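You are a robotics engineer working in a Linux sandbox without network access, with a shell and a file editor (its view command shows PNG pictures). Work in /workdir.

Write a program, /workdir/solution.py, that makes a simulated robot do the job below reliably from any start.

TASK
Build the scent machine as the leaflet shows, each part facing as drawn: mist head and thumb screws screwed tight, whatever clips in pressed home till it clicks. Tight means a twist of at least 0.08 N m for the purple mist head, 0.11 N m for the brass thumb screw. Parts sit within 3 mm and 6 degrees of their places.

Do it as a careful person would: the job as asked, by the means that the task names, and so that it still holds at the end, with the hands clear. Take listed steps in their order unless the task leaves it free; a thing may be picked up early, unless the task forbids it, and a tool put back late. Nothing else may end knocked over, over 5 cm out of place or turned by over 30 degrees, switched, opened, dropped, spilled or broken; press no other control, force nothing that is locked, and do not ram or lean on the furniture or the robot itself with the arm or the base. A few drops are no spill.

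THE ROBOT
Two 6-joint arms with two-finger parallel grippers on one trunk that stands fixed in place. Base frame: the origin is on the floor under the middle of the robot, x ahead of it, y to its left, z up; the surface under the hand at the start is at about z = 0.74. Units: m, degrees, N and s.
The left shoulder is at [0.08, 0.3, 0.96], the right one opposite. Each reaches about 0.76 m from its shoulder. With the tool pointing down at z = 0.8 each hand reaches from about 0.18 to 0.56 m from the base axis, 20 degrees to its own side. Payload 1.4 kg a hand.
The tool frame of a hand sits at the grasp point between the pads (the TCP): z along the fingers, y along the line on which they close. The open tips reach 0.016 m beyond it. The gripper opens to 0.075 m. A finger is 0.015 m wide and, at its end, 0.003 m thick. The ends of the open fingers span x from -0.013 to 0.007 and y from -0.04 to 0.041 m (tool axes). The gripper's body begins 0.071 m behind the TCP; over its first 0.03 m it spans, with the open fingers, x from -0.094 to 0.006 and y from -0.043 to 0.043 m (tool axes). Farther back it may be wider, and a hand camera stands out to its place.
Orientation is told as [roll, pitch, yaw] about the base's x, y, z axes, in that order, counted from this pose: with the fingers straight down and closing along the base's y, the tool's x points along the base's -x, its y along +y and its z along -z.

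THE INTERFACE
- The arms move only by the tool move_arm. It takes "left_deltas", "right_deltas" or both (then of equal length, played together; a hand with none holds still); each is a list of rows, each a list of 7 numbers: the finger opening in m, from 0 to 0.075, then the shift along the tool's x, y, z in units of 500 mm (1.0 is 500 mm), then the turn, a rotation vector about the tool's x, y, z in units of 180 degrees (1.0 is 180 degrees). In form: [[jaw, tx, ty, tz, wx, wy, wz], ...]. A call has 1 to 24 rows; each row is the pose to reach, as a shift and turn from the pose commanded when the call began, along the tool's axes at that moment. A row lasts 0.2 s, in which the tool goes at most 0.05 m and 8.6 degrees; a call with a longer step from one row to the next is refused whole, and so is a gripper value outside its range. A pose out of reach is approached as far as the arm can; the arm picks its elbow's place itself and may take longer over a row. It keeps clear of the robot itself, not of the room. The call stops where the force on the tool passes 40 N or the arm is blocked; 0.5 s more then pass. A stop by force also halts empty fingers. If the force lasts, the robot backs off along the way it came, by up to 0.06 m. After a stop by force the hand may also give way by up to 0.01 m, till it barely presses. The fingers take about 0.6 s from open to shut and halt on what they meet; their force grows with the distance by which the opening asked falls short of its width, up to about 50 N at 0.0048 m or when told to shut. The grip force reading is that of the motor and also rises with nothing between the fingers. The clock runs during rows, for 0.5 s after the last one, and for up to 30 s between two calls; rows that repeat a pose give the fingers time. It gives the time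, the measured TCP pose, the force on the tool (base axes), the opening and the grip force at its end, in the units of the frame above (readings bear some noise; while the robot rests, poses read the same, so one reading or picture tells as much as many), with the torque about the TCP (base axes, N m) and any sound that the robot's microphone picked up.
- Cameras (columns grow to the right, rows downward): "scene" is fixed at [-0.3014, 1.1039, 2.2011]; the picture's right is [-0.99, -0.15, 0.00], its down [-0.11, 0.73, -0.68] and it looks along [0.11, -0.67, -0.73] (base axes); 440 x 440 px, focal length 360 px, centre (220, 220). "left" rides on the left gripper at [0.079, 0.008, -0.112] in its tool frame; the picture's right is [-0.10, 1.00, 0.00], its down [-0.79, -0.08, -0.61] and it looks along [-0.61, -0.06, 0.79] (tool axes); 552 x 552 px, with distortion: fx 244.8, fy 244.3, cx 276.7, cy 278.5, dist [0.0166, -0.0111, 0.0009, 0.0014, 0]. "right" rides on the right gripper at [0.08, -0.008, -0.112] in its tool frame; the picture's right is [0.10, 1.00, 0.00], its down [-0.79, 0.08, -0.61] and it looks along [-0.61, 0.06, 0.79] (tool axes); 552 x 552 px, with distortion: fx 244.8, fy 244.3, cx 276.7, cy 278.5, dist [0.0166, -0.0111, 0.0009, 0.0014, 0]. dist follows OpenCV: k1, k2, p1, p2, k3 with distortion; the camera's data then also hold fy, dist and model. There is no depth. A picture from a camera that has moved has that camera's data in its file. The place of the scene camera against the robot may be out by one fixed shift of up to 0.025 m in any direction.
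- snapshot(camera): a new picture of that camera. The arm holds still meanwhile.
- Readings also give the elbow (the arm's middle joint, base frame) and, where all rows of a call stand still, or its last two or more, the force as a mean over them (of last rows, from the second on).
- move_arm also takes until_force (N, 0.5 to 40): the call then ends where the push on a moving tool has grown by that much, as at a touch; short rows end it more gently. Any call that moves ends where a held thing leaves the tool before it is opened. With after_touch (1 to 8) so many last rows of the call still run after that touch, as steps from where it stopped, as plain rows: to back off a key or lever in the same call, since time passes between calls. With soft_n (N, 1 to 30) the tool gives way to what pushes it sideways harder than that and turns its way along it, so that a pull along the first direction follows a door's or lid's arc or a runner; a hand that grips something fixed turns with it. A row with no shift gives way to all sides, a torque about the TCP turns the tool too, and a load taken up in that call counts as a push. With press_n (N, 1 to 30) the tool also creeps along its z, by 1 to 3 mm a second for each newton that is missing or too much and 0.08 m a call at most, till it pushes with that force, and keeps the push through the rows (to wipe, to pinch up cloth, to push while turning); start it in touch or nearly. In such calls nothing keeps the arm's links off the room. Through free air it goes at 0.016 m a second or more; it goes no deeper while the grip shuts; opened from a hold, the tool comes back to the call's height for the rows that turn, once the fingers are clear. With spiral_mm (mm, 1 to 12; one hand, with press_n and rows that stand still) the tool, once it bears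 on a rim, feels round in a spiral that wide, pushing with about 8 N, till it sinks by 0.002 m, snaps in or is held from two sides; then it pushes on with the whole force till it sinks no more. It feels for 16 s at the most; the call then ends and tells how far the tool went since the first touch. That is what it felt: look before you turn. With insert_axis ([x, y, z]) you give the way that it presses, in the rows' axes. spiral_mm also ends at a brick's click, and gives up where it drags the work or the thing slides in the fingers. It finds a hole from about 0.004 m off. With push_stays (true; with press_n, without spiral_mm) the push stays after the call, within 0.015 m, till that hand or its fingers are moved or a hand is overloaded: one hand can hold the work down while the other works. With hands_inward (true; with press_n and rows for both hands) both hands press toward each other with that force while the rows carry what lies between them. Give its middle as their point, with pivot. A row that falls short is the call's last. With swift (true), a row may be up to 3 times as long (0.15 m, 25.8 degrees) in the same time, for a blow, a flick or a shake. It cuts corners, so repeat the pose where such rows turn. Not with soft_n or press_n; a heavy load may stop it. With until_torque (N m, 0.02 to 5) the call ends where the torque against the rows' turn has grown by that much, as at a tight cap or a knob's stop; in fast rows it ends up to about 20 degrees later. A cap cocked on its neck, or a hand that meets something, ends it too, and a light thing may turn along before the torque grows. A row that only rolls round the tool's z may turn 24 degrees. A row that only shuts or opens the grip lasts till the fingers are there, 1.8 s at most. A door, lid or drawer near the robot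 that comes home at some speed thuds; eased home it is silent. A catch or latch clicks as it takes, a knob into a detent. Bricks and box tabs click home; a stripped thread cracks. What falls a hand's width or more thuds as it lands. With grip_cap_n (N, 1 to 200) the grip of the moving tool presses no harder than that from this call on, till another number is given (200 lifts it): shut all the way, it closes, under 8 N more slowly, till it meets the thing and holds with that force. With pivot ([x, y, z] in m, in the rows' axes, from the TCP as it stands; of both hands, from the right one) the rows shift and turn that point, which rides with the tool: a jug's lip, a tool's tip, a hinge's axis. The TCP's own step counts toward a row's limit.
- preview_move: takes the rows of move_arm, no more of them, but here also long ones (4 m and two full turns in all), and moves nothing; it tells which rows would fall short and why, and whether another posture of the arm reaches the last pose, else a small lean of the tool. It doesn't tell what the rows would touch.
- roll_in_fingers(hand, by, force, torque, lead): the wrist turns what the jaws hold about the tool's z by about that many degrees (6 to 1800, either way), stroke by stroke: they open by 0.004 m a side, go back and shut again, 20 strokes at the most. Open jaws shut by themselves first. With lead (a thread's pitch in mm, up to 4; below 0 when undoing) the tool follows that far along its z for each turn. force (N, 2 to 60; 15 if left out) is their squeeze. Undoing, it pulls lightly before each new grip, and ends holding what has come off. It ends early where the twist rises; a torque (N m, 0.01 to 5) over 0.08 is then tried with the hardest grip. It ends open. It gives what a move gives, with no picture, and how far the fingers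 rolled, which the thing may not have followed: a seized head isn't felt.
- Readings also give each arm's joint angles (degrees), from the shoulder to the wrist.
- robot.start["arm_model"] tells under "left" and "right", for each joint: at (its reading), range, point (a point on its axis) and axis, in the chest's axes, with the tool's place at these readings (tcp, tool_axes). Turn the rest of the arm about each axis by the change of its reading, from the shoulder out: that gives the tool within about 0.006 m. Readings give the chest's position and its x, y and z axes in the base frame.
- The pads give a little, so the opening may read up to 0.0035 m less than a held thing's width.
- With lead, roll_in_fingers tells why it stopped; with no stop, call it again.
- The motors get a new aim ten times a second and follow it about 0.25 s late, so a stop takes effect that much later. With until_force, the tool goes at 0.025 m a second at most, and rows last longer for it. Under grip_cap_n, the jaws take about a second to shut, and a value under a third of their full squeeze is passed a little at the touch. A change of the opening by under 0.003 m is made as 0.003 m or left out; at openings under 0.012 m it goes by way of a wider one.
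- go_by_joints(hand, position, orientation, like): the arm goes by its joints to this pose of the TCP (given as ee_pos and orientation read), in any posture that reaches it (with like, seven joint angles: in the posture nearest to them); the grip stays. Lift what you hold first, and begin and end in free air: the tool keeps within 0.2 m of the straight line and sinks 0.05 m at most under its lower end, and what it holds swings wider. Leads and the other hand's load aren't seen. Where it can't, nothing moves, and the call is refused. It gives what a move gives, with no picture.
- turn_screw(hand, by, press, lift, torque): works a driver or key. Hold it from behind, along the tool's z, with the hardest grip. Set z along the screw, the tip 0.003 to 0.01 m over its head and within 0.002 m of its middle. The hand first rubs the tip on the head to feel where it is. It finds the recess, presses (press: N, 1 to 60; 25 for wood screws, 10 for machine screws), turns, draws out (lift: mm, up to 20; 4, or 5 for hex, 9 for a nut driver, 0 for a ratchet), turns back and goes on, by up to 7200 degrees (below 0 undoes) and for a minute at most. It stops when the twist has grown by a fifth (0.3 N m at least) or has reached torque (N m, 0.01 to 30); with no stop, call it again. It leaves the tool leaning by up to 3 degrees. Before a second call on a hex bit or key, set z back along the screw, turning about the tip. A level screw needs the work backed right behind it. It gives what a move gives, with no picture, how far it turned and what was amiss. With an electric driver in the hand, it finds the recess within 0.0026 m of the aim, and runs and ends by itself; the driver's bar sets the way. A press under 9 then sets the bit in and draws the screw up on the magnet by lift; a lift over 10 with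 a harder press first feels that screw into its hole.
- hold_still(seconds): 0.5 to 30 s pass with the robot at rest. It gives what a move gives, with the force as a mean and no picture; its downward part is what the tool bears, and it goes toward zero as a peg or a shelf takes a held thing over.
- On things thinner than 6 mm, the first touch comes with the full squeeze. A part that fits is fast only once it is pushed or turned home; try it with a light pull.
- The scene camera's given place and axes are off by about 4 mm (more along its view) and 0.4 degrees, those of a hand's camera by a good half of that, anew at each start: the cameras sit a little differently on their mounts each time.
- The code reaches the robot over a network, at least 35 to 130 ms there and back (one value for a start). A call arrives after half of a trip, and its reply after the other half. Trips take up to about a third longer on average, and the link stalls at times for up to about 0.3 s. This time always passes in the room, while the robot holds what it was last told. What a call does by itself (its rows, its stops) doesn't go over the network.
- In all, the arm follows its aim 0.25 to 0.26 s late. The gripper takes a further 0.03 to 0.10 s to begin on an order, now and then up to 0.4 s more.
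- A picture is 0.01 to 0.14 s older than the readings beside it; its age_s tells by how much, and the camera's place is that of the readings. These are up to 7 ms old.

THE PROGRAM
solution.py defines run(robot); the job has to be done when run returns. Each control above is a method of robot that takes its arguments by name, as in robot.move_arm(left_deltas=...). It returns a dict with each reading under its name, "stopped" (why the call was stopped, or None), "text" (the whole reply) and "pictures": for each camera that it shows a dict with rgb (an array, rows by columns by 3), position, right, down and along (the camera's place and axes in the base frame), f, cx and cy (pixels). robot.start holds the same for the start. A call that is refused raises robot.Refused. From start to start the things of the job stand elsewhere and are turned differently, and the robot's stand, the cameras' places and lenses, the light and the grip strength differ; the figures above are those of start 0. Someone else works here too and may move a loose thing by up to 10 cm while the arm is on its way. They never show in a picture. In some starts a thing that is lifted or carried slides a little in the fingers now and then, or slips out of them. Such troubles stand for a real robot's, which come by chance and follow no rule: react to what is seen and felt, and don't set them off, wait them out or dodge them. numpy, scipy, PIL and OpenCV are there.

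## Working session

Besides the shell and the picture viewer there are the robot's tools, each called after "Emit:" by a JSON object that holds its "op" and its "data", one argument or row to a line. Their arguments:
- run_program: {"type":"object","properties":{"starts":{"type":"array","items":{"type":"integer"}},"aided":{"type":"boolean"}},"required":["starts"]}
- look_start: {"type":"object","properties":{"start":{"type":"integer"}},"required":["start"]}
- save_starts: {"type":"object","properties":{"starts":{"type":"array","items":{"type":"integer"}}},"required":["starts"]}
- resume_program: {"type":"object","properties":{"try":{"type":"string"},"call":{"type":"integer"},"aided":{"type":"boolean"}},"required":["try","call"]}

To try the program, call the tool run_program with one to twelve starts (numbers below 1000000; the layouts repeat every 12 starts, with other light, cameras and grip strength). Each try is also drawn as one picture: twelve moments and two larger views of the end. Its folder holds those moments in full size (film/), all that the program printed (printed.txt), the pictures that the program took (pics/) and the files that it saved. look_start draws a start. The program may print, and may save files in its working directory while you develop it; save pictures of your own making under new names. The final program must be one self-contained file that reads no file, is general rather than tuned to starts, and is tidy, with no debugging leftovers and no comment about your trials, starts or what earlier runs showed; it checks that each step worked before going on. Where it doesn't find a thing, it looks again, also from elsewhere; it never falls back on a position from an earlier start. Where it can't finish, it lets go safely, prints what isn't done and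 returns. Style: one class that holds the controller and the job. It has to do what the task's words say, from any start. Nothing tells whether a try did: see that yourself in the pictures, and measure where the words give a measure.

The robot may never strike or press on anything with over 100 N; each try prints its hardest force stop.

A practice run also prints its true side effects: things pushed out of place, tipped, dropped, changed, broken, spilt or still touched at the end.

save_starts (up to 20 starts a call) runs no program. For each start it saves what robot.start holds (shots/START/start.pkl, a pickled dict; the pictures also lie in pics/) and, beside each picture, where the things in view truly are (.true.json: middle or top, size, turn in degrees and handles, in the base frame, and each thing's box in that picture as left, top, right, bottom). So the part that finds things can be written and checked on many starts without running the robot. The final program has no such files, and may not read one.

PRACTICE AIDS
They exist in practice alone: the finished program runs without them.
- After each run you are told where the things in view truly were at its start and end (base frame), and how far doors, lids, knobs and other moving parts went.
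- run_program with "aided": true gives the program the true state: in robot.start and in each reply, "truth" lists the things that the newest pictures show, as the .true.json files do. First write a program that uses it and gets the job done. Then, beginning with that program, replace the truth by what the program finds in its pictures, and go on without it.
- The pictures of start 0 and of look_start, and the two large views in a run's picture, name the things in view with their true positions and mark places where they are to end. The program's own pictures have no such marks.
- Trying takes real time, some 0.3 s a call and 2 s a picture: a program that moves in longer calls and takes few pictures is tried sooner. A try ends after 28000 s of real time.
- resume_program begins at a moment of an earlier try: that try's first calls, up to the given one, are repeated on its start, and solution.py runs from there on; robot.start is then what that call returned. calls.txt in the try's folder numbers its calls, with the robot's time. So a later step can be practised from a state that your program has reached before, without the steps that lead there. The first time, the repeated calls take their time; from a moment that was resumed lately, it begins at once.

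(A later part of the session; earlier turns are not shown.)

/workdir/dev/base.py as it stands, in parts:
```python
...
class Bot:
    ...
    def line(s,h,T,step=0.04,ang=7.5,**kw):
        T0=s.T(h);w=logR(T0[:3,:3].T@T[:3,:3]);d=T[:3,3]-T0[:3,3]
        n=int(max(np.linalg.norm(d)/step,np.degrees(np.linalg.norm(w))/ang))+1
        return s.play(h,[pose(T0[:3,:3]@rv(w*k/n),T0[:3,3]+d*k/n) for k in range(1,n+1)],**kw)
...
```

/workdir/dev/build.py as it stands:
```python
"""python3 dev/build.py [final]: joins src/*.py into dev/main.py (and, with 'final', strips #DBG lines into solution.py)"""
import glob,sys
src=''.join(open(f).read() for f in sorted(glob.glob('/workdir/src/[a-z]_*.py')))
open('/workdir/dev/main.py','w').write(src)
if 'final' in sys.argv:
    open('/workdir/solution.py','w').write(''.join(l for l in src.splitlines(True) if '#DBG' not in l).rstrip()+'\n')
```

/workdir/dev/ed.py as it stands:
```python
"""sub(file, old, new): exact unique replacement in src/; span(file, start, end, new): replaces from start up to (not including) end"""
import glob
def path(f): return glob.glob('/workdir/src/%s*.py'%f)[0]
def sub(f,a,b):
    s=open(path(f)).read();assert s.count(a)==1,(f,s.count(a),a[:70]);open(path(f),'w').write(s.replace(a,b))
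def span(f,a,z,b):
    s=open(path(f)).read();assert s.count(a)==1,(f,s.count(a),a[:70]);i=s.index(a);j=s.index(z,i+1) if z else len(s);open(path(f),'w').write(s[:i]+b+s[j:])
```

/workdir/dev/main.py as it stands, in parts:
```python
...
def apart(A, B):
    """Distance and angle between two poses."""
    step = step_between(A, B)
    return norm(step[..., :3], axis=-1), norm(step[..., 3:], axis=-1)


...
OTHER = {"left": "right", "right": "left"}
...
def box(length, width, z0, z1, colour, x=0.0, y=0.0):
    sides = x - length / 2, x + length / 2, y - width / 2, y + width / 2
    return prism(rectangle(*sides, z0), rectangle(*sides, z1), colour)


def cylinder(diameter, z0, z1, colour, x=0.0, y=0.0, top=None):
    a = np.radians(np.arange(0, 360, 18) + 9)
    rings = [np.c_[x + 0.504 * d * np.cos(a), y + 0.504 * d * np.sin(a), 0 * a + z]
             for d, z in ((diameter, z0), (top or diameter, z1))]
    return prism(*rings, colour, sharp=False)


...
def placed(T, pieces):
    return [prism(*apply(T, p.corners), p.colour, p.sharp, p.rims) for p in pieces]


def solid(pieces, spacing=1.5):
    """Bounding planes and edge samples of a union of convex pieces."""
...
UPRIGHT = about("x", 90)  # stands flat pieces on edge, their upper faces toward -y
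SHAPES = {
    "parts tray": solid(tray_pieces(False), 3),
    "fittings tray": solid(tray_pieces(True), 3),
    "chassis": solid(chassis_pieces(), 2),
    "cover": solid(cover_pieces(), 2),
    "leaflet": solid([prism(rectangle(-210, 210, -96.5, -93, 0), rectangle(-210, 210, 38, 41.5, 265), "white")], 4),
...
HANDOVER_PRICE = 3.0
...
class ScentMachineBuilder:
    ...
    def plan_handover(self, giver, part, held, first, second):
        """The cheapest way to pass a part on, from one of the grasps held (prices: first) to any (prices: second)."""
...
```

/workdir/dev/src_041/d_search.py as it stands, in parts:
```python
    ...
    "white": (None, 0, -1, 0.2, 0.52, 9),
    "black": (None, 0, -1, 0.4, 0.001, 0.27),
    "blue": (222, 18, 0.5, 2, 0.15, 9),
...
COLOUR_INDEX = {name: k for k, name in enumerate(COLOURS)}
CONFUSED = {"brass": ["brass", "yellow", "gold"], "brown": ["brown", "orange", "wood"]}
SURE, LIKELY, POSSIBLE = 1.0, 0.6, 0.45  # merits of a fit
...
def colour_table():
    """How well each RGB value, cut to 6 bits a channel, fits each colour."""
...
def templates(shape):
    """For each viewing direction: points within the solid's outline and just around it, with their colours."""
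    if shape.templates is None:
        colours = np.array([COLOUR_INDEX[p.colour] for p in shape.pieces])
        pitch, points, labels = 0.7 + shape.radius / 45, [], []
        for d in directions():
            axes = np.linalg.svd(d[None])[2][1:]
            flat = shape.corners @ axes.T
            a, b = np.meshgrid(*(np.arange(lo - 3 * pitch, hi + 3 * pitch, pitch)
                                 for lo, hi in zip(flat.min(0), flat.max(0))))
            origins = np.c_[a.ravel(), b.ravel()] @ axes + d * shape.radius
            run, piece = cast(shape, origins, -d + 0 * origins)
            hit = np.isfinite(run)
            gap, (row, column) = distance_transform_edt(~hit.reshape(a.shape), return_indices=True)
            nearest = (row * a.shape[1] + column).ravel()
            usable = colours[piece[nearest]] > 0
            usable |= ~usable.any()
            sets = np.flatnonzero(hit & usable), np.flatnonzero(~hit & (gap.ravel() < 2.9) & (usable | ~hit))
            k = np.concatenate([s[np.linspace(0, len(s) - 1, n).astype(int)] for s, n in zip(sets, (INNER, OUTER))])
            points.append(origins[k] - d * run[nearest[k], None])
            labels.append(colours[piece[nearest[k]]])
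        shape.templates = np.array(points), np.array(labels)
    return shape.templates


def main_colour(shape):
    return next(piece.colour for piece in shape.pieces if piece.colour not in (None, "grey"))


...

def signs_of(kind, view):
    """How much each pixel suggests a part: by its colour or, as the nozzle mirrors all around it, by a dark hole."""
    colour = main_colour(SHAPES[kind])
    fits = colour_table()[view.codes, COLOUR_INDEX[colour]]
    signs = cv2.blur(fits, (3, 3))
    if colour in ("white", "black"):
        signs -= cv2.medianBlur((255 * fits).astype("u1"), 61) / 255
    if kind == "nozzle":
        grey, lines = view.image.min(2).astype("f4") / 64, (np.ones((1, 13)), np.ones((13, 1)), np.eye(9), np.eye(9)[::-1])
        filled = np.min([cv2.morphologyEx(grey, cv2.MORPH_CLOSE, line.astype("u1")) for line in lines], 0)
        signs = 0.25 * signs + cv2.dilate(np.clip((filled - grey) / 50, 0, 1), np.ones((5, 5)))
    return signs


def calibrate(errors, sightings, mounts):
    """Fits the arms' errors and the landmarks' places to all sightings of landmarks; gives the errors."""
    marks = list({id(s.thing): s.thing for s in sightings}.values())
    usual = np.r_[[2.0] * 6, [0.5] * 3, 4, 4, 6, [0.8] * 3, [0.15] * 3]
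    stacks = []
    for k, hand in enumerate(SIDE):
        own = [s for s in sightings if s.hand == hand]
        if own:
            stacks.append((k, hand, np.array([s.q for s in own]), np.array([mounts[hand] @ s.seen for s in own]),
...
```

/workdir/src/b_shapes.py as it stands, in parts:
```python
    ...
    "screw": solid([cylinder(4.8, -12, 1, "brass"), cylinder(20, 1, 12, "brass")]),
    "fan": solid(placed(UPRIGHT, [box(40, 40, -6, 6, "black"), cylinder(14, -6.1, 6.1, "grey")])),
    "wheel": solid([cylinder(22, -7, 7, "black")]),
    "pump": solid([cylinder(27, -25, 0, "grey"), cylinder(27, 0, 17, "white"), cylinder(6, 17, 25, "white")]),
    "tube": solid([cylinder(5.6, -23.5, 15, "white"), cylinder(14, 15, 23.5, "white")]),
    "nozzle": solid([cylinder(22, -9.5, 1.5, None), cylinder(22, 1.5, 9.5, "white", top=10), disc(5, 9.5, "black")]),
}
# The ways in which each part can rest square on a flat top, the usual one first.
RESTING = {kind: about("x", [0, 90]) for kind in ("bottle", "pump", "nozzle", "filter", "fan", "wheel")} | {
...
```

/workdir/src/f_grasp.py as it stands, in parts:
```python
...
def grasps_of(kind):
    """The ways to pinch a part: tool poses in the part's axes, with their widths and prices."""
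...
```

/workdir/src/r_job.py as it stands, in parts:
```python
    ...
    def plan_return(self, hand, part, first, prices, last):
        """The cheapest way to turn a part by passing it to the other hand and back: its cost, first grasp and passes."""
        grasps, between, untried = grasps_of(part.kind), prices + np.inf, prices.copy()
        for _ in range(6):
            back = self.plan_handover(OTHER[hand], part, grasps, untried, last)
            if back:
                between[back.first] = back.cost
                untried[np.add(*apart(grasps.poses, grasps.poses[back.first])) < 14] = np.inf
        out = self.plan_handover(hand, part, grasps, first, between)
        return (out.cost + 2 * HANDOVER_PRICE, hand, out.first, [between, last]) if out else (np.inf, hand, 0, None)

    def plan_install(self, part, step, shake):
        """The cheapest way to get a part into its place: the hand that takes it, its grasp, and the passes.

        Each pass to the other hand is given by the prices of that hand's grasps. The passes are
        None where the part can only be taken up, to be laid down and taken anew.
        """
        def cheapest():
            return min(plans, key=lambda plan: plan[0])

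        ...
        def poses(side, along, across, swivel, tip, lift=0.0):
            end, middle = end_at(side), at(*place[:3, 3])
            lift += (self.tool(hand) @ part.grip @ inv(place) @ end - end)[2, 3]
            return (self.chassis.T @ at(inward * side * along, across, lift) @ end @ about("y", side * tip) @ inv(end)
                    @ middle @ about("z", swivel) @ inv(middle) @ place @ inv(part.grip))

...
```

```bash
cd /workdir; cat dev/t_plan.py; cat src/e_plan.py
```

```text
"""offline: plans the whole job on the found poses of each layout"""
from t_find import *
def found(n,again=False):
    b=stock(n);f=f'found{n}.pkl'
    if again or not os.path.exists(f):
        b.search(b.parts,b.views,[]);print(n,report(b));pickle.dump([p.T for p in b.parts],open(f,'wb'))
    for p,T in zip(b.parts,pickle.load(open(f,'rb'))):p.T=T
    b.chassis.place=np.eye(4);b.stand=np.eye(4);b.held=dict.fromkeys(SIDE);b.drift={h:np.eye(4) for h in SIDE};b.rng=np.random.default_rng(0);b.cover.tries=0
    return b
def down(b,p,o,h=None,g=None):
    if h is None:
        here=b.ways_to_take(p,True);pr=grasps_of(p.kind).prices;h=min(SIDE,key=lambda h:(pr+here[h].cost).min());g=(pr+here[h].cost).argmin()
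    p.grip=inv(grasps_of(p.kind).poses[g]);p.width=grasps_of(p.kind).widths[g];p.home=p.T;b.held[h]=p
    T,c=b.resting_places(h,p);c=c+b.strain(h,T);k=np.argsort(c)[:600];c=c[k]+crowding(b.room(),at(z=2)@T[k],min(p.width+10,75));b.held[h]=None
    P=T[k[c.argmin()]]@p.grip
    if not np.isfinite(c.min()) or c.min()>7:o.append('[down %s %.1f %s]'%(p.kind,c.min(),P[:3,3].round()))
    return P
def plan_all(b):
    o=[];t=time.time();pl=b.plan_stand()
    if pl:
        aside=[p for p in b.others(*b.large.values()) if beside_chassis(pl.stand,p)<ELBOW_ROOM]
        o.append('stand %.0f %s aside %s'%(pl.cost,step_between(np.eye(4),pl.stand)[[0,1,5]].round(),[p.kind for p in aside]));b.stand=pl.stand
        for p in aside:
            p.T=down(b,p,o)
        b.move_machine(pl.stand)
    for step in STEPS:
        if os.environ.get('K'):b.note=(lambda *w:print(fmt(w))) if step.kind in os.environ['K'] else (lambda *w:None)
        L=[p for p in(*b.parts,b.cover) if p.kind==step.kind and p.place is None and p.T is not None]
        if not L:o.append(step.kind+' MISSING');continue
        p=max(L,key=lambda p:p.T[2,3]);pl=b.plan_install(p,step,0)
        o.append('%s %.1f%s'%(step.kind[:4],pl.cost,'DOWN' if pl.passes is None else 'H'*len(pl.passes)))
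        if np.isfinite(pl.cost):
            P=down(b,p,o,pl.hand,pl.g)
            if pl.passes is None:p.T=P;pl=b.plan_install(p,step,0);o.append('-> %.1f%s'%(pl.cost,'DOWN' if pl.passes is None else 'H'*len(pl.passes)))
        p.place=step.place;p.T=b.chassis.T@step.place
    return ' '.join(o)+' (%.0fs)'%(time.time()-t)
if __name__=='__main__':
    for n in sys.argv[1:]:
        if n!='again':print(n,plan_all(found(n,'again' in sys.argv)),flush=True)
# ---------------------------------------------------------------- room for the gripper

MAP_CORNER, MAP_SIZE = np.array([150.0, -800.0]), (900, 1600)  # one cell a millimetre


def relief_of(things):
    """The height of the highest thing over each spot of the table."""
    relief = np.zeros(MAP_SIZE, "u1")
    for thing in things:
        layer, slices = np.zeros_like(relief), []
        for piece in thing.shape.pieces:
            rings = apply(thing.T, piece.corners)
            if np.ptp(rings[..., 2], axis=1).max() > 2 or norm(np.ptp(rings.mean(1), axis=0)[:2]) > 2:
                rings = np.linspace(rings, np.roll(rings, 1, 1), 12)
                rings = np.linspace(rings[:, 0], rings[:, 1], 24)
            corners = rings.reshape(-1, 3)
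            top = corners[:, 2].max()
            for z in top - 2 * np.unique((top - corners[:, 2]) // 2):
                slices.append((z, z - piece.depth, corners[corners[:, 2] > z - 2.01, :2]))
        for _, z, corners in sorted(slices, key=lambda s: s[0]):
            outline = cv2.convexHull(np.round(8 * (corners - MAP_CORNER)[:, ::-1]).astype("i4"))
            cv2.fillConvexPoly(layer, outline, int(np.clip(round(z), 0, 255)), shift=3)
        relief = np.maximum(relief, layer)
    return relief


def widened(relief, radius):
    """A relief whose heights reach that much farther sideways, or less far if the radius is below 0."""
    kernel = cv2.getStructuringElement(cv2.MORPH_ELLIPSE, (2 * abs(radius) + 1,) * 2)
    return (cv2.dilate if radius > 0 else cv2.erode)(relief, kernel)


def height(relief, points):
    k = np.clip(points[..., :2] - MAP_CORNER + 0.5, 0, np.subtract(MAP_SIZE, 1)).astype(np.intp)
    return relief[k[..., 0], k[..., 1]]


def gap_over(relief, points):
    """How far the lowest of each set of points stays above a relief."""
    return (points[..., 2] - height(relief, points)).min(-1)


@lru_cache
def hull_points(kind):
    return skin(SHAPES[kind].pieces, min(SHAPES[kind].radius / 3.5, 14))


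def unrest(ground, kind, T):
    """By how much a part at each pose would hover over the ground or stick in it."""
    points = apply(T, hull_points(kind))
    return np.maximum(gap_over(ground.wide, points) - 1.5, 0) + np.maximum(-gap_over(ground.narrow, points) - 1.5, 0)


def oddness(kind, T):
    """How unusual it is for a part to lie at T."""
    up = T[2, :3]
    square = [np.abs(SYMMETRY[kind][:, :3, :3] @ turn[2, :3] - up).max(1).min() < 0.1 for turn in RESTING[kind]]
    top_heavy = kind in ("bottle", "pump", "nozzle")
    return 0.0 if square[0] else 0.1 - 0.07 * any(square) + top_heavy * (0.1 + 0.3 * (up[2] < -0.5))


@lru_cache
def hand_skin():
    """Points on the shut gripper, near its tips and farther back; a fourth number tells which finger each is on."""
    tips, shanks = finger_pieces(0, 3), finger_pieces(0)
    near = skin(tips, 3.5)
    far = skin([piece for piece in shanks if piece.corners[..., 2].max() < -8], 9)
    body = skin(HAND_BODY, 16)
    return (np.c_[near, np.where(near[:, 1] < 0, -1, 1)],
            np.r_[np.c_[far, np.sign(far[:, 1])], np.c_[body, np.zeros(len(body))]])


def hand_points(jaw, every=1):
    """The two sets of points on the gripper, for an opening or for each of several."""
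    half = np.asarray(jaw, float)[..., None, None] / 2
    return [points[::every, :3] + points[::every, 3:] * half * [0, 1, 0] for points in hand_skin()]


def crowding(room, T, jaw, give=0.0):
    """A price for how tightly the gripper is hemmed in at each pose; infinite where it collides.

    give: by how much the fingertips may be aimed into what lies under them, as the arm is soft.
    """
    price, jaw = np.full(len(T), np.inf), np.broadcast_to(jaw, len(T))
    left = np.flatnonzero(gap_over(room[1], apply(T, hand_points(jaw, 9)[0])) > -give)
    near, far = (apply(T[left], points) for points in hand_points(jaw[left]))
    for fine, coarse, gap, cost in ((1, 5, 0.5 - give, 3), (1, 5, 0.5, 1.5), (3, 8, 0.5, 0.5), (6, 12, 0.5, 0)):
        free = (gap_over(room[fine], near) >= gap) & (gap_over(room[coarse], far) >= coarse / 2)
        left, near, far = left[free], near[free], far[free]
        price[left] = cost
    return price


def hands_apart(relative, jaw, other_jaw):
    """The gap between a gripper and another one at each of these poses relative to it."""
    points = apply(relative, np.concatenate(hand_points(other_jaw, 3), -2))
    folded = points.copy()
    folded[..., 1] = np.abs(points[..., 1]) - np.asarray(jaw)[..., None] / 2
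    depth = depth_in(ONE_FINGER, folded) + np.clip(-0.15 * (points[..., 2] + 10), 0, 8)
    return -np.maximum(depth, depth_in(BODY, points) + 10).max(-1)


def stepped(A, B, shift, turn):
    """Poses along the straight way from A to B, at most that far and that many degrees apart."""
    distance, angle = apart(A, B)
    count = int(max(distance / shift, angle / turn)) + 1
    return nudged(A, np.outer(np.arange(1, count + 1) / count, step_between(A, B)))


def thinned(path, shift, turn):
    """As few poses of a dense path as keep the steps within these limits."""
    distance, angle = apart(path[:-1], path[1:])
    progress = np.r_[0, np.cumsum(np.maximum(distance / shift, angle / turn))]
    marks = np.linspace(0, progress[-1], int(progress[-1]) + 2)[1:]
    k = np.clip(np.searchsorted(progress, marks), 1, len(path) - 1)
    share = (marks - progress[k - 1]) / np.maximum(progress[k] - progress[k - 1], 1e-9)
    return nudged(path[k - 1], share[:, None] * step_between(path[k - 1], path[k]))
```

```bash
cd /workdir; python3 - <<'E'
import sys;sys.path.insert(0,'dev')
from ed import *
span('r','''        grasps, between, untried = grasps_of''','''    def plan_install''','''        grasps = grasps_of(part.kind)
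        fingers = grasps.poses[:, :3, 2]
        untried = prices + 2 * (fingers @ fingers[[first.argmin(), last.argmin()]].T).max(1)
        for _ in range(16):
            away = np.add(*apart(grasps.poses, grasps.poses[untried.argmin()]))
            between = np.where(away < 12, prices, np.inf)
            back = self.plan_handover(OTHER[hand], part, grasps, between, last)
            between = np.where(np.arange(len(prices)) == (back and back.first), 0, np.inf)
            out = back and self.plan_handover(hand, part, grasps, first, between)
            if out:
                return out.cost + back.cost + 2 * HANDOVER_PRICE, hand, out.first, [prices + away / 3, last]
            untried[away < 25] = np.inf
        return np.inf, hand, 0, None

''')
E
sed -n 1,25p src/r_job.py; python3 dev/build.py; cd dev; (K=card python3 t_plan.py 36 39 40 > /tmp/a.txt &  K=card python3 t_plan.py 41 45 49 > /tmp/b.txt; wait); cat /tmp/a.txt /tmp/b.txt | cut -c1-400
```

```text
    # ------------------------------------------------------------ fitting a part

    def plan_return(self, hand, part, first, prices, last):
        """The cheapest way to turn a part by passing it to the other hand and back: its cost, first grasp and passes."""
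        grasps = grasps_of(part.kind)
        fingers = grasps.poses[:, :3, 2]
        untried = prices + 2 * (fingers @ fingers[[first.argmin(), last.argmin()]].T).max(1)
        for _ in range(16):
            away = np.add(*apart(grasps.poses, grasps.poses[untried.argmin()]))
            between = np.where(away < 12, prices, np.inf)
            back = self.plan_handover(OTHER[hand], part, grasps, between, last)
            between = np.where(np.arange(len(prices)) == (back and back.first), 0, np.inf)
            out = back and self.plan_handover(hand, part, grasps, first, between)
            if out:
                return out.cost + back.cost + 2 * HANDOVER_PRICE, hand, out.first, [prices + away / 3, last]
            untried[away < 25] = np.inf
        return np.inf, hand, 0, None

    def plan_install(self, part, step, shake):
        """The cheapest way to get a part into its place: the hand that takes it, its grasp, and the passes.

        Each pass to the other hand is given by the prices of that hand's grasps. The passes are
        None where the part can only be taken up, to be laid down and taken anew.
        """
plan card 7.93  right 2 38 [-1.5 11.  -0. ] tilts 4.82 90.00 z 27.00 [inf, inf, inf, 20.4, 7.9]
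36 stand 15 [ 390. -100.  -90.] aside [] cell 6.3 cell 8.2 cell 2.2 cell 4.4 card 7.9HH stra 4.9 filt 0.0 fan 0.7 bott 1.2 pump 2.5 tube 3.8 brid 0.7 mist 3.7 cove 2.5 scre 3.9 scre 0.4 whee 1.1 nozz 4.5 (31s)
plan card 7.92  right 2 38 [-21.17   9.82  -0.  ] tilts 5.52 90.00 z 27.00 [inf, inf, inf, 20.9, 7.9]
39 stand 16 [ 400. -100.  -90.] aside [] cell 6.3 cell 9.8 cell 5.3 cell 6.3H card 7.9HH stra 3.6 filt 0.0 fan 10.7H bott 0.8 pump 3.1 tube 0.3 brid 3.0 mist 3.8 cove 2.2 scre 0.4 scre 0.4 whee 1.2 nozz 0.4 (19s)
plan card 8.04 bold right 2 50 [ 0.   10.57  8.61] tilts 2.16 100.00 z 27.00 [inf, inf, inf, 20.9, 8.0]
40 stand 30 [420. -90. -90.] aside [] cell 6.3 cell 6.9 cell 1.4 cell 6.9 card 8.0HH stra 4.1 filt 0.0 fan MISSING bott 0.1 pump 3.1 tube 0.3 brid 5.9 mist 4.4 cove 2.6 scre 1.0 scre 10.3H whee 1.2 nozz 5.5 (18s)
plan card 9.50 bold right 2 50 [ 0.  11.  10.5] tilts 3.28 90.00 z 27.00 [inf, inf, inf, 22.3, 9.5]
41 stand 56 [430. -70. -90.] aside ['cell'] cell 8.1 cell 8.6 cell 6.8H cell 3.0 card 9.5HH stra 4.1 filt 0.0 fan 1.4 bott 1.2 pump 4.2 tube 1.1 brid 0.7 mist 4.1 cove 2.5 scre 4.7 scre 3.2 whee 1.2 nozz 1.1 (36s)
plan card 26.19 bold right None 50 [0.   5.92 2.61] tilts 42.99 140.00 z 27.00 [inf, inf, inf, 26.2, inf]
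plan card 8.53 bold right 2 38 [-9.2   8.78 -0.  ] tilts 30.00 90.00 z 27.00 [inf, inf, inf, 20.8, 8.5]
45 stand 40 [430. -80. -90.] aside [] cell 6.3 cell 8.1 cell 4.3 cell 6.1 card 26.2DOWN -> 8.5HH stra 5.0 filt 0.0 fan 3.0 bott 0.1 pump 3.1 tube 0.3 brid 1.5 mist 7.1H cove 2.5 scre 0.6 scre 0.4 whee 2.0 nozz 8.5 (26s)
plan card 10.88 bold right 2 50 [ 0.    8.78 18.8 ] tilts 12.97 60.00 z 27.00 [inf, inf, inf, 21.9, 10.9]
49 stand 60 [440. -70. -90.] aside ['cell'] cell 13.7H cell 6.9 cell 1.4 cell 5.4 card 10.9HH stra 6.3 filt 0.0 fan 0.6 bott 0.1 pump 0.6 tube 2.7 brid 1.4 mist 4.9 cove 2.5 scre 1.0 scre 3.9 whee 1.2 nozz 5.2 (25s)
```

```bash
cd /workdir/dev; cat t_find.py; cat truth.py | head -40; ls *.pkl | tr '\n' ' '; cat t4.py t5.py look3.py | head -60
```

```text
from devrun import *
from off import crop,show
from truth import union
import glob
def stock(n):
    f=sorted(glob.glob(f'/workdir/runs/*_start{n}/ck_stock.pkl'))[-1]
    _,d=pickle.loads(zlib.decompress(open(f,'rb').read()))
    if 'things' in d:
        d['large']={k:d['things'][k] for k in("chassis","cover","fittings tray","parts tray","leaflet")};d['chassis'],d['cover']=d['large']['chassis'],d['large']['cover'];d['marks']=[]
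        for v in d['views']:v.screens=()
    b=Dev.__new__(Dev);vars(b).update(d);b.last_room=(None,None);b.note=b.picture=lambda *w:None
    for t in b.large.values():t.shape=SHAPES[t.kind];vars(t).setdefault('place',None)
    b.parts=[thing_of(s.kind) for s in STEPS if s.kind!='cover']
    U=[x['truth'] for x in pickle.load(open(f'/workdir/runs/011_start{24+int(n)%12}/shots.pkl','rb'))]
    b.truth=union(U+[list((d.get('truth') or {}).values())])
    K=[k for k in('chassis','cover','fittings tray') if any(t[0]==k for t in b.truth)]
    A=np.array([[p for n,p,y,_ in b.truth if n==k][0][:2] for k in K]);B=np.array([b.large[k].T[:2,3] for k in K])
    A0,B0=A.mean(0),B.mean(0);a,c=A-A0,B-B0;R=about('z',np.degrees(np.arctan2((a[:,0]*c[:,1]-a[:,1]*c[:,0]).sum(),(a*c).sum())))[:2,:2]
    b.truth=[(k,np.r_[R@(p[:2]-A0)+B0,p[2]],y,t) for k,p,y,t in b.truth]
    return b
def report(b):
    out=[]
    for p in b.parts:
        c=[(norm(x-(p.T[:3,3] if p.T is not None else 0)),t,x) for k,x,y,t in b.truth if k==p.kind]
        if p.T is None:out.append('%s MISSING %s'%(p.kind,c[0][2].round() if c else ''));continue
        e,t,x=min(c,key=lambda a:a[0]) if c else (-1,0,0)
        mt=slope(p.T[:3,2]);bad=e>9 or e<0 or p.merit<.85 or (p.kind!='cell' and min(abs(mt-t),abs(abs(mt-t)-90)if p.kind in('bridge','fan') else 99,abs(mt+t-180)if p.kind in('wheel','filter','fan','strap','bridge') else 99)>8)
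        if bad:out.append('%s e%.0f tilt %.0f/%.0f sup %.2f like %.2f'%(p.kind,e,mt,t,p.fit.support,p.fit.likeness))
    return '; '.join(out)
if __name__=='__main__':
  for n in sys.argv[1:]:
    b=stock(n)
    if len(sys.argv)==2:b.note=lambda *w:print(fmt(w))
    t=time.time();b.search(b.parts,b.views,[])
    print(n,len(b.views),'%.1fs'%(time.time()-t),report(b),flush=True)
    pickle.dump([p.T for p in b.parts],open(f'found{n}.pkl','wb'))
import pickle,numpy as np
SHORT={'chassis':'chassis','fan':'fan','filter':'filter','pump':'pump','bottle':'bottle','tube':'tube','cover':'cover','blue cell':'cell','strap':'strap','card':'card','bridge':'bridge','mist':'mist head','screw':'screw','wheel':'wheel','nozzle':'nozzle','fittings':'fittings tray','parts board':'parts tray','leaflet':'leaflet'}
def short(n): return ([v for k,v in SHORT.items() if k in n]+[n])[0]
def union(lists):
    out=[]
    for L in lists:
        for t in L or []:
            p=np.array(t['centre'])*1e3-[0,0,740];n=short(t['name'])
            if not any(o[0]==n and np.linalg.norm(o[1]-p)<6 for o in out):out.append((n,p,t['yaw'],t['tilt']))
    return sorted(out,key=lambda o:o[0])
if __name__=='__main__':
    for s in range(24,36):
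        U=union(x['truth'] for x in pickle.load(open(f'../runs/011_start{s}/shots.pkl','rb')))
        print(s%12,len(U),'; '.join('%s %d,%d,%d y%d t%d'%(n,*p.round(),y,t) for n,p,y,t in U if n in('screw','card','tube','nozzle','wheel','bridge','fan','leaflet') and (t>4 or n in('nozzle','wheel','leaflet'))))
cal24.pkl cal25.pkl cal26.pkl cal27.pkl cal28.pkl cal29.pkl cal30.pkl cal31.pkl cal32.pkl cal33.pkl cal34.pkl cal35.pkl ch2.pkl found36.pkl found37.pkl found38.pkl found39.pkl found40.pkl found41.pkl found42.pkl found43.pkl found44.pkl found45.pkl found46.pkl found47.pkl found49.pkl parts24.pkl parts25.pkl parts26.pkl parts27.pkl parts28.pkl parts29.pkl parts30.pkl parts31.pkl parts32.pkl parts33.pkl parts34.pkl parts35.pkl parts36.pkl parts37.pkl parts38.pkl parts39.pkl parts40.pkl parts41.pkl stiff.pkl from t_plan import *
for a in sys.argv[1:]:
    n,kind=a.split(':');kind=kind.replace('_',' ');b=found(n);part=[p for p in b.parts if p.kind==kind][0]
    order=list(SHAPES)
    for p in b.parts:
        if order.index(p.kind)>=order.index(kind):p.T=None
    print(a,[p.round() for k,p,y,t in b.truth if k==kind]);L=[]
    b.note=lambda *w:L.append('%.2f'%w[1] if w[0]=='vote' else '%s %s;'%(w[2].round(),w[4] and '%.2f %.2f'%w[4][1:]))
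    b.search([part],b.views,[]);print('  ',' '.join(L))
from t_plan import *
ims=[]
for a in sys.argv[1:]:
    n,kind=a.split(':');kind=kind.replace('_',' ');b=found(n);part=[p for p in b.parts if p.kind==kind][0];part.T=None
    P=[p for k,p,y,t in b.truth if k==kind][0];col=main_colour(part.shape)
    rest=[without(v,b.others(),CONFUSED.get(col,[col])) for v in b.views]
    V=b.seeing(P,rest,part);g=b.ground();F=[]
    for i in range(12):
        f=b.fit_about(part,V,P+np.random.randn(3)*5,g)
        if f:F.append(f);print('%.2f/%.2f/%.0f'%(f.support,f.likeness,slope(f.T[:3,2])),end=' ')
    f=max(F,key=lambda f:f.rank);print('\n',a,f.T[:3,3],P,unrest(g,kind,f.T))
    ims+=[crop(v,P,36,[(part.shape,f.T)],200,label='%s d%.0f'%(a,norm(v.T[:3,3]-P))) for j,v in enumerate((V*5)[:5])]
show(ims,5)
from t_plan import *
ims=[]
for a in sys.argv[1:]:
    n,kind=a.split(':');kind=kind.replace('_',' ');b=found(n);part=[p for p in b.parts if p.kind==kind][0]
    P=[p for k,p,y,t in b.truth if k==kind];P=P[0] if P else part.T[:3,3]
    V=b.seeing(P,b.views,part,3);V=(V*3)[:3]
    ims+=[crop(v,P,36,[(part.shape,part.T)] if part.T is not None and j==0 else [],200,label='%s d%.0f'%(a,norm(v.T[:3,3]-P))) for j,v in enumerate(V)]
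show(ims,9)
```

```bash
cd /workdir/dev; python3 truth.py; (python3 t_find.py 36 38 39 40 41 42 43 44 45 > /tmp/a.txt & python3 t_find.py 46 47 48 49 50 51 52 53 > /tmp/b.txt; wait); cat /tmp/a.txt /tmp/b.txt
```

```text
0 21 card 361,-555,6 y-76 t95; leaflet 794,-136,133 y-84 t0; nozzle 405,333,9 y165 t0; tube 493,-483,23 y-118 t75; wheel 340,176,7 y90 t0
1 19 card 540,-519,5 y175 t71; nozzle 501,89,9 y-149 t0
2 22 bridge 512,-121,7 y3 t90; card 410,-137,7 y-69 t90; leaflet 884,-25,133 y-78 t0; nozzle 472,297,15 y157 t0; screw 529,-457,12 y97 t180; tube 620,-176,11 y-6 t84; wheel 531,191,7 y-113 t0
3 17 card 496,-320,10 y71 t90; fan 662,-350,6 y-56 t90
4 18 card 571,-237,6 y169 t98; fan 434,-394,23 y92 t47; nozzle 543,86,9 y13 t0; screw 748,-440,10 y169 t90
5 19 card 524,-383,10 y167 t90; nozzle 392,94,9 y103 t0; wheel 478,180,13 y76 t0
6 22 card 392,-82,4 y-141 t90; leaflet 888,30,133 y-71 t0; nozzle 589,235,9 y122 t0; wheel 401,339,7 y-90 t0
7 19 card 534,-181,4 y4 t90; nozzle 395,273,9 y-62 t0; wheel 462,239,13 y9 t0
8 18 card 448,-121,4 y-113 t90; nozzle 477,377,15 y-105 t0
9 17 card 703,-407,6 y90 t97; screw 411,-457,12 y54 t18
10 21 card 345,-269,5 y75 t71; nozzle 410,90,9 y-70 t0; wheel 378,193,13 y-109 t0
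11 17 card 551,-119,10 y-41 t90; fan 572,-387,6 y6 t90
36 42 38.3s pump e1 tilt 1/0 sup 0.67 like 0.30; nozzle e2 tilt 1/0 sup 0.65 like 0.22
38 45 39.6s nozzle e129 tilt 0/0 sup 0.65 like 0.21
39 41 42.8s wheel e-1 tilt 1/0 sup 0.59 like 0.51; nozzle e-1 tilt 1/0 sup 0.64 like 0.02
40 41 59.7s cell e18 tilt 13/99 sup 0.79 like 0.73; fan e4 tilt 94/47 sup 0.49 like 0.27; wheel e-1 tilt 0/0 sup 0.91 like 0.44
41 42 45.0s cell e59 tilt 35/9 sup 0.87 like 0.63
42 43 37.8s pump e1 tilt 0/0 sup 0.65 like 0.24
43 46 35.9s 
44 46 31.8s pump e3 tilt 1/0 sup 0.64 like 0.18
45 43 55.4s fan e1 tilt 1/0 sup 0.65 like 0.32
46 43 35.7s nozzle e2 tilt 2/0 sup 0.65 like 0.21
47 43 34.8s filter e1 tilt 90/0 sup 0.81 like 0.50; pump e3 tilt 0/0 sup 0.71 like 0.19
48 43 34.1s nozzle e2 tilt 1/0 sup 0.62 like 0.31
49 43 33.1s nozzle e242 tilt 1/0 sup 0.69 like 0.21
50 46 43.7s filter e1 tilt 90/0 sup 0.81 like 0.53; tube e609 tilt 91/84 sup 0.64 like 0.55
51 43 34.3s 
52 43 38.1s fan e5 tilt 85/47 sup 0.48 like 0.26
53 43 42.9s mist head MISSING [ 408. -232.   15.]
```

```bash
cd /workdir/dev; python3 look3.py 38:nozzle 49:nozzle 39:nozzle 50:tube 53:mist_head 40:fan 52:fan 45:fan 42:pump 44:pump 36:nozzle 46:nozzle && echo ok
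```

```text
ok
```

View /workdir/pics/m.png

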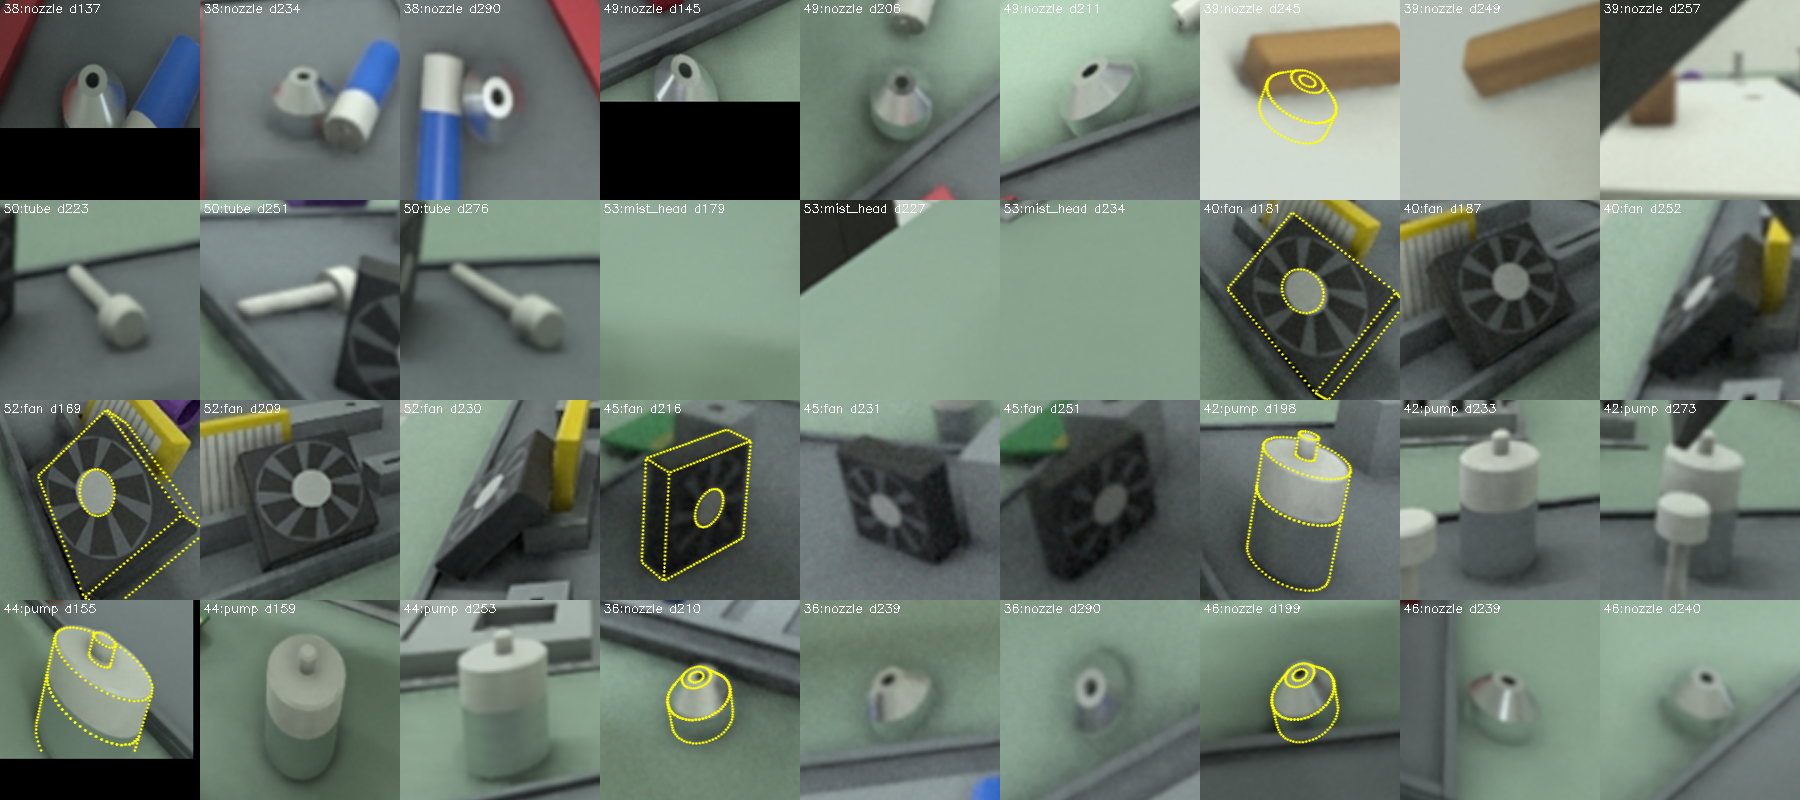

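```bash
cd /workdir/dev; python3 t4.py 38:nozzle 49:nozzle 50:tube 40:fan 52:fan 45:fan 53:mist_head 2>&1 | cut -c1-900; grep -h "mist\|TROUBLE" ../runs/041_start53/log.txt | head -12 | cut -c1-200
```

```text
38:nozzle [array([483., 294.,  15.])]
   0.81 [484. 296.  24.] 0.75 0.19; 0.68 [ 464. -388.   14.] 0.20 0.13; 0.65 [ 460. -340.   14.] 0.22 0.17; 0.64 [576. 312. 101.] 0.68 0.10; 0.60 [700. 216.   7.] 0.41 0.06; 0.58 [552. 256.  37.] 0.23 0.15; 0.58 [548. 280.  49.] 0.24 0.09; 0.57 [ 656. -276.   53.] 0.13 0.10; 0.56 [560. 236.  24.] 0.23 0.13; 0.55 [452. 436.  27.] 0.35 0.14; 0.54 [692. 452.  13.] 0.36 0.00; 0.54 [564. 436.  13.] None;
49:nozzle [array([503.,  86.,   9.])]
   0.75 [504.  84.  18.] 0.58 0.30; 0.70 [556. 152.  49.] 0.18 0.09; 0.61 [ 516. -452.   27.] 0.13 0.15; 0.59 [ 452. -396.   15.] 0.21 0.13; 0.59 [516. 124.  22.] 0.20 0.00; 0.59 [424. 308.  13.] 0.28 0.19; 0.58 [520. 232.  13.] 0.10 0.22; 0.57 [580. 296. 101.] 0.51 0.61; 0.55 [ 644. -376.   53.] 0.21 0.08; 0.55 [652. 236. 101.] 0.61 0.19; 0.54 [528. 332.  27.] 0.26 0.20; 0.53 [392. 200.  18.] 0.21 0.20;
50:tube [array([ 628., -180.,   11.])]
   0.29 [ 632. -188.   13.] 0.76 0.28; 0.23 [588. 288. 114.] 0.21 0.04; 0.22 [ 792. -592.   31.] 0.16 0.11; 0.22 [ 816. -604.   18.] 0.15 0.14; 0.22 [ 772. -580.   43.] 0.16 0.13; 0.20 [596. 320. 114.] 0.65 0.52; 0.18 [ 776. -604.   18.] 0.14 0.13; 0.18 [476. 296.  24.] 0.35 0.14; 0.18 [ 752. -576.   43.] 0.19 0.15; 0.17 [ 792. -616.    7.] 0.19 0.20; 0.17 [ 528. -320.   27.] 0.24 0.14; 0.16 [596. 356. 126.] 0.25 0.12;
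40:fan [array([ 416., -397.,   23.])]
   0.50 [464. 260.  13.] 0.19 0.24; 0.43 [452. 360.  13.] 0.25 0.16; 0.39 [564. 360.  13.] 0.23 0.25; 0.38 [ 412. -416.   13.] 0.23 0.27; 0.36 [416. 360.  13.] 0.29 0.23; 0.36 [ 692. -364.    7.] 0.27 0.15; 0.35 [ 672. -256.   13.] 0.15 0.25; 0.35 [408. 116.  13.] 0.23 0.24; 0.34 [516. 112.  13.] 0.26 0.24; 0.34 [ 432. -508.    7.] 0.19 0.20; 0.33 [584. 360.  13.] 0.21 0.22; 0.33 [524. 360.  13.] 0.32 0.23;
52:fan [array([ 420., -397.,   23.])]
   0.54 [464. 256.  13.] 0.16 0.22; 0.41 [ 692. -364.    7.] 0.30 0.31; 0.38 [ 668. -252.    7.] 0.14 0.23; 0.38 [ 412. -416.   13.] 0.33 0.31; 0.37 [456. 360.  13.] 0.40 0.11; 0.36 [420. 360.  13.] 0.24 0.15; 0.35 [520. 112.  13.] 0.15 0.21; 0.34 [ 436. -256.   13.] 0.26 0.14; 0.33 [ 408. -380.   13.] 0.27 0.30; 0.33 [564. 360.  13.] 0.24 0.14; 0.33 [ 432. -508.    7.] 0.28 0.20; 0.32 [544. 316.  13.] 0.42 0.22;
45:fan [array([ 628., -342.,   26.])]
   0.71 [384. 204.   7.] 0.22 0.27; 0.45 [444. 352.  13.] 0.43 0.24; 0.42 [416. 352.  13.] 0.41 0.21; 0.41 [ 632. -332.   37.] 0.65 0.30; 0.40 [ 696. -328.    7.] 0.24 0.26; 0.38 [484. 352.  13.] 0.35 0.19; 0.35 [408. 316.  13.] 0.46 0.27; 0.34 [ 432. -504.   13.] 0.22 0.20; 0.34 [ 612. -340.   49.] 0.64 0.33; 0.33 [ 440. -256.   13.] 0.29 0.17; 0.33 [504. 352.  13.] 0.33 0.18; 0.32 [ 412. -508.    7.] 0.24 0.26;
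53:mist_head [array([ 408., -232.,   15.]), array([ 491., -200.,   16.]), array([ 501., -113.,   14.])]
   0.41 [ 420. -232.   18.] 0.23 0.23; 0.31 [ 400. -232.   18.] 0.25 0.25; 0.22 [ 484. -104.   18.] 0.23 0.11; 0.21 [ 432. -248.    7.] 0.22 0.19; 0.19 [ 412. -212.   31.] 0.19 0.24; 0.18 [ 412. -252.    7.] 0.19 0.18; 0.17 [ 408. -188.   43.] 0.13 0.08; 0.15 [496. -88.   7.] None; 0.14 [ 440. -228.    7.] 0.19 0.22; 0.13 [ 488. -124.   18.] 0.24 0.12; 0.13 [ 388. -248.   43.] 0.24 0.25; 0.12 [ 424. -268.    7.] 0.04 0.09;
  spot mist head [ 420. -232.   18.] 5 (([ 407.86, -232.21,   15.4 ]), 0.23, 0.24)
  spot mist head [ 400. -232.   18.] 5 (([ 407.7 , -232.29,   16.95]), 0.24, 0.26)
  spot mist head [ 484. -104.   18.] 5 (([ 494.55, -103.27,   15.19]), 0.24, 0.12)
  spot mist head [ 432. -248.    7.] 5 (([ 407.41, -231.89,   16.41]), 0.23, 0.21)
  spot mist head [ 412. -212.   31.] 5 (([ 418.41, -231.08,   16.54]), 0.16, 0.21)
  spot mist head [ 412. -252.    7.] 5 (([ 407.38, -231.82,   16.37]), 0.24, 0.23)
  spot mist head [ 408. -188.   43.] 5 (([ 410.44, -195.04,   25.  ]), 0.12, 0.07)
  spot mist head [496. -88.   7.] 5 None
  spot mist head [ 440. -228.    7.] 5 (([ 407.8 , -232.3 ,   15.44]), 0.23, 0.22)
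  spot mist head [ 488. -124.   18.] 5 (([ 495.73, -108.54,   19.33]), 0.21, 0.13)
  spot mist head [ 388. -248.   43.] 5 (([ 409.22, -232.16,   13.73]), 0.24, 0.25)
  spot mist head [ 424. -268.    7.] 5 (([ 417.31, -243.75,   14.38]), 0.04, 0.09)
```

```bash
cd /workdir; python3 - <<'E'
import sys;sys.path.insert(0,'dev')
from ed import *
sub('b','''    "fan": solid(placed(UPRIGHT, [box(40, 40, -6, 6, "black"), cylinder(14, -6.1, 6.1, "grey")])),
    "wheel": solid([cylinder(22, -7, 7, "black")]),
    "pump": solid([cylinder(27, -25, 0, "grey"), cylinder(27, 0, 17, "white"), cylinder(6, 17, 25, "white")]),
    "tube": solid([cylinder(5.6, -23.5, 15, "white"), cylinder(14, 15, 23.5, "white")]),
''','''    "wheel": solid([cylinder(22, -7, 7, "black")]),
    "pump": solid([cylinder(27, -25, 0, None), cylinder(27, 0, 17, "white"), cylinder(6, 17, 25, "white")]),
    "tube": solid([cylinder(5.6, -23.5, 15, "white"), cylinder(14, 15, 23.5, "white")]),
    "fan": solid(placed(UPRIGHT, [box(40, 40, -6, 6, "black"), cylinder(36, -6.05, 6.05, "black"),
                                  cylinder(13.5, -6.1, 6.1, "pale")])),
''')
sub('d','''    "black": (None''','''    "pale": (None, 0, -1, 0.27, 0.33, 9),
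    "black": (None''')
sub('d','''CONFUSED = {"brass": ["brass", "yellow", "gold"], "brown": ["brown", "orange", "wood"]}''','''CONFUSED = {"brass": ["brass", "yellow", "gold"], "brown": ["brown", "orange", "wood"], "black": ["black", "white"]}''')
sub('d','''            sets = np.flatnonzero(hit & usable), np.flatnonzero(~hit & (gap.ravel() < 2.9) & (usable | ~hit))
''','''            weights = (hit & usable) * np.where(colours[piece] == COLOUR_INDEX["pale"], 4, 1)
            sets = np.repeat(np.arange(len(hit)), weights), np.flatnonzero(~hit & (gap.ravel() < 2.9))
''')
span('d','def signs_of','def calibrate','''def dips_in(image, size):
    """By how much each pixel is darker than those around it, within that size, on all sides."""
    slant = np.eye(int(0.35 * size) * 2 + 1)
    lines = np.ones((1, size)), np.ones((size, 1)), slant, slant[::-1]
    return np.min([cv2.morphologyEx(image, cv2.MORPH_CLOSE, line.astype("u1")) for line in lines], 0) - image


def signs_of(kind, view):
    """How much each pixel suggests a part: by its colour, the nozzle also by its hole and the fan by its hub."""
    colour, grey = main_colour(SHAPES[kind]), view.image.min(2).astype("f4") / 64
    fits = colour_table()[view.codes, COLOUR_INDEX[colour]]
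    signs = cv2.blur(fits, (3, 3))
    if colour in ("white", "black"):
        signs -= cv2.medianBlur((255 * fits).astype("u1"), 61) / 255
    if kind == "nozzle":
        return 0.25 * signs + cv2.dilate(np.clip(dips_in(grey, 13) / 50, 0, 1), np.ones((5, 5)))
    if kind == "fan":
        return 0.3 * signs + 2 * cv2.blur(fits, (35, 35)) * np.clip(dips_in(-cv2.blur(grey, (5, 5)), 31) / 50, 0, 1)
    return signs


''')
sub('e','''    top_heavy = kind in ("bottle", "pump", "nozzle")
    return 0.0 if square[0] else 0.1 - 0.07 * any(square) + top_heavy * (0.1 + 0.3 * (up[2] < -0.5))''','''    tumbled = 0.1 - 0.07 * any(square) + (kind in ("bottle", "pump", "nozzle")) * (0.1 + 0.3 * (up[2] < -0.5))
    return tumbled * (not square[0]) + 0.25 * (T[2, 3] > 70)''')
E
grep -n "usable" src/d_search.py; python3 dev/build.py; cd dev;  python3 t4.py 40:fan 52:fan 45:fan 47:fan 43:fan 2>&1 | cut -c1-700
```

```text
115:            usable = colours[piece[nearest]] > 0
116:            usable |= ~usable.any()
117:            weights = (hit & usable) * np.where(colours[piece] == COLOUR_INDEX["pale"], 4, 1)
40:fan [array([ 416., -397.,   23.])]
   0.46 [ 420. -400.   24.] 0.54 0.29; 0.22 [ 440. -428.   13.] 0.23 0.07; 0.19 [620. 356.  13.] 0.57 0.41; 0.18 [640. 356.  13.] 0.54 0.38; 0.17 [ 448. -316.   15.] 0.44 0.27; 0.16 [568. 360.  24.] 0.56 0.37; 0.16 [664. 352.  13.] 0.54 0.35; 0.14 [424. 356.  13.] 0.35 0.17; 0.14 [452. 360.  13.] 0.37 0.12; 0.13 [ 440. -348.   24.] 0.29 0.14; 0.13 [548. 360.  13.] 0.35 0.12; 0.13 [ 448. -408.   13.] 0.26 0.17;
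52:fan [array([ 420., -397.,   23.])]
   0.44 [ 420. -400.   24.] 0.67 0.22; 0.20 [608. 356.  13.] 0.77 0.25; 0.19 [ 448. -412.   13.] 0.22 0.15; 0.19 [ 444. -316.   15.] 0.18 0.18; 0.19 [628. 356.  13.] 0.64 0.39; 0.19 [ 444. -356.   15.] 0.25 0.09; 0.18 [648. 356.  13.] 0.56 0.31; 0.18 [668. 352.  13.] 0.64 0.41; 0.17 [ 436. -440.   14.] 0.27 0.17; 0.16 [ 432. -300.   15.] 0.39 0.28; 0.15 [ 436. -280.   15.] 0.34 0.24; 0.14 [ 392. -392.   43.] 0.19 0.17;
45:fan [array([ 628., -342.,   26.])]
   0.61 [ 624. -340.   24.] 0.50 0.22; 0.26 [ 612. -324.   37.] 0.47 0.23; 0.26 [ 640. -356.   13.] 0.47 0.16; 0.20 [ 604. -344.   37.] 0.27 0.19; 0.19 [580. 356.  13.] 0.62 0.32; 0.18 [ 648. -332.   13.] 0.32 0.22; 0.17 [604. 356.  13.] 0.63 0.34; 0.17 [672. 352.  13.] 0.27 0.30; 0.17 [416. 344.  13.] 0.41 0.21; 0.16 [ 444. -312.   15.] 0.43 0.21; 0.15 [444. 352.  13.] 0.38 0.21; 0.14 [624. 356.  13.] 0.51 0.31;
47:fan [array([ 566., -389.,    6.])]
   0.48 [ 572. -388.    7.] 0.73 0.60;
43:fan [array([ 610., -445.,   26.])]
   0.47 [ 612. -448.   24.] 0.73 0.46;
```

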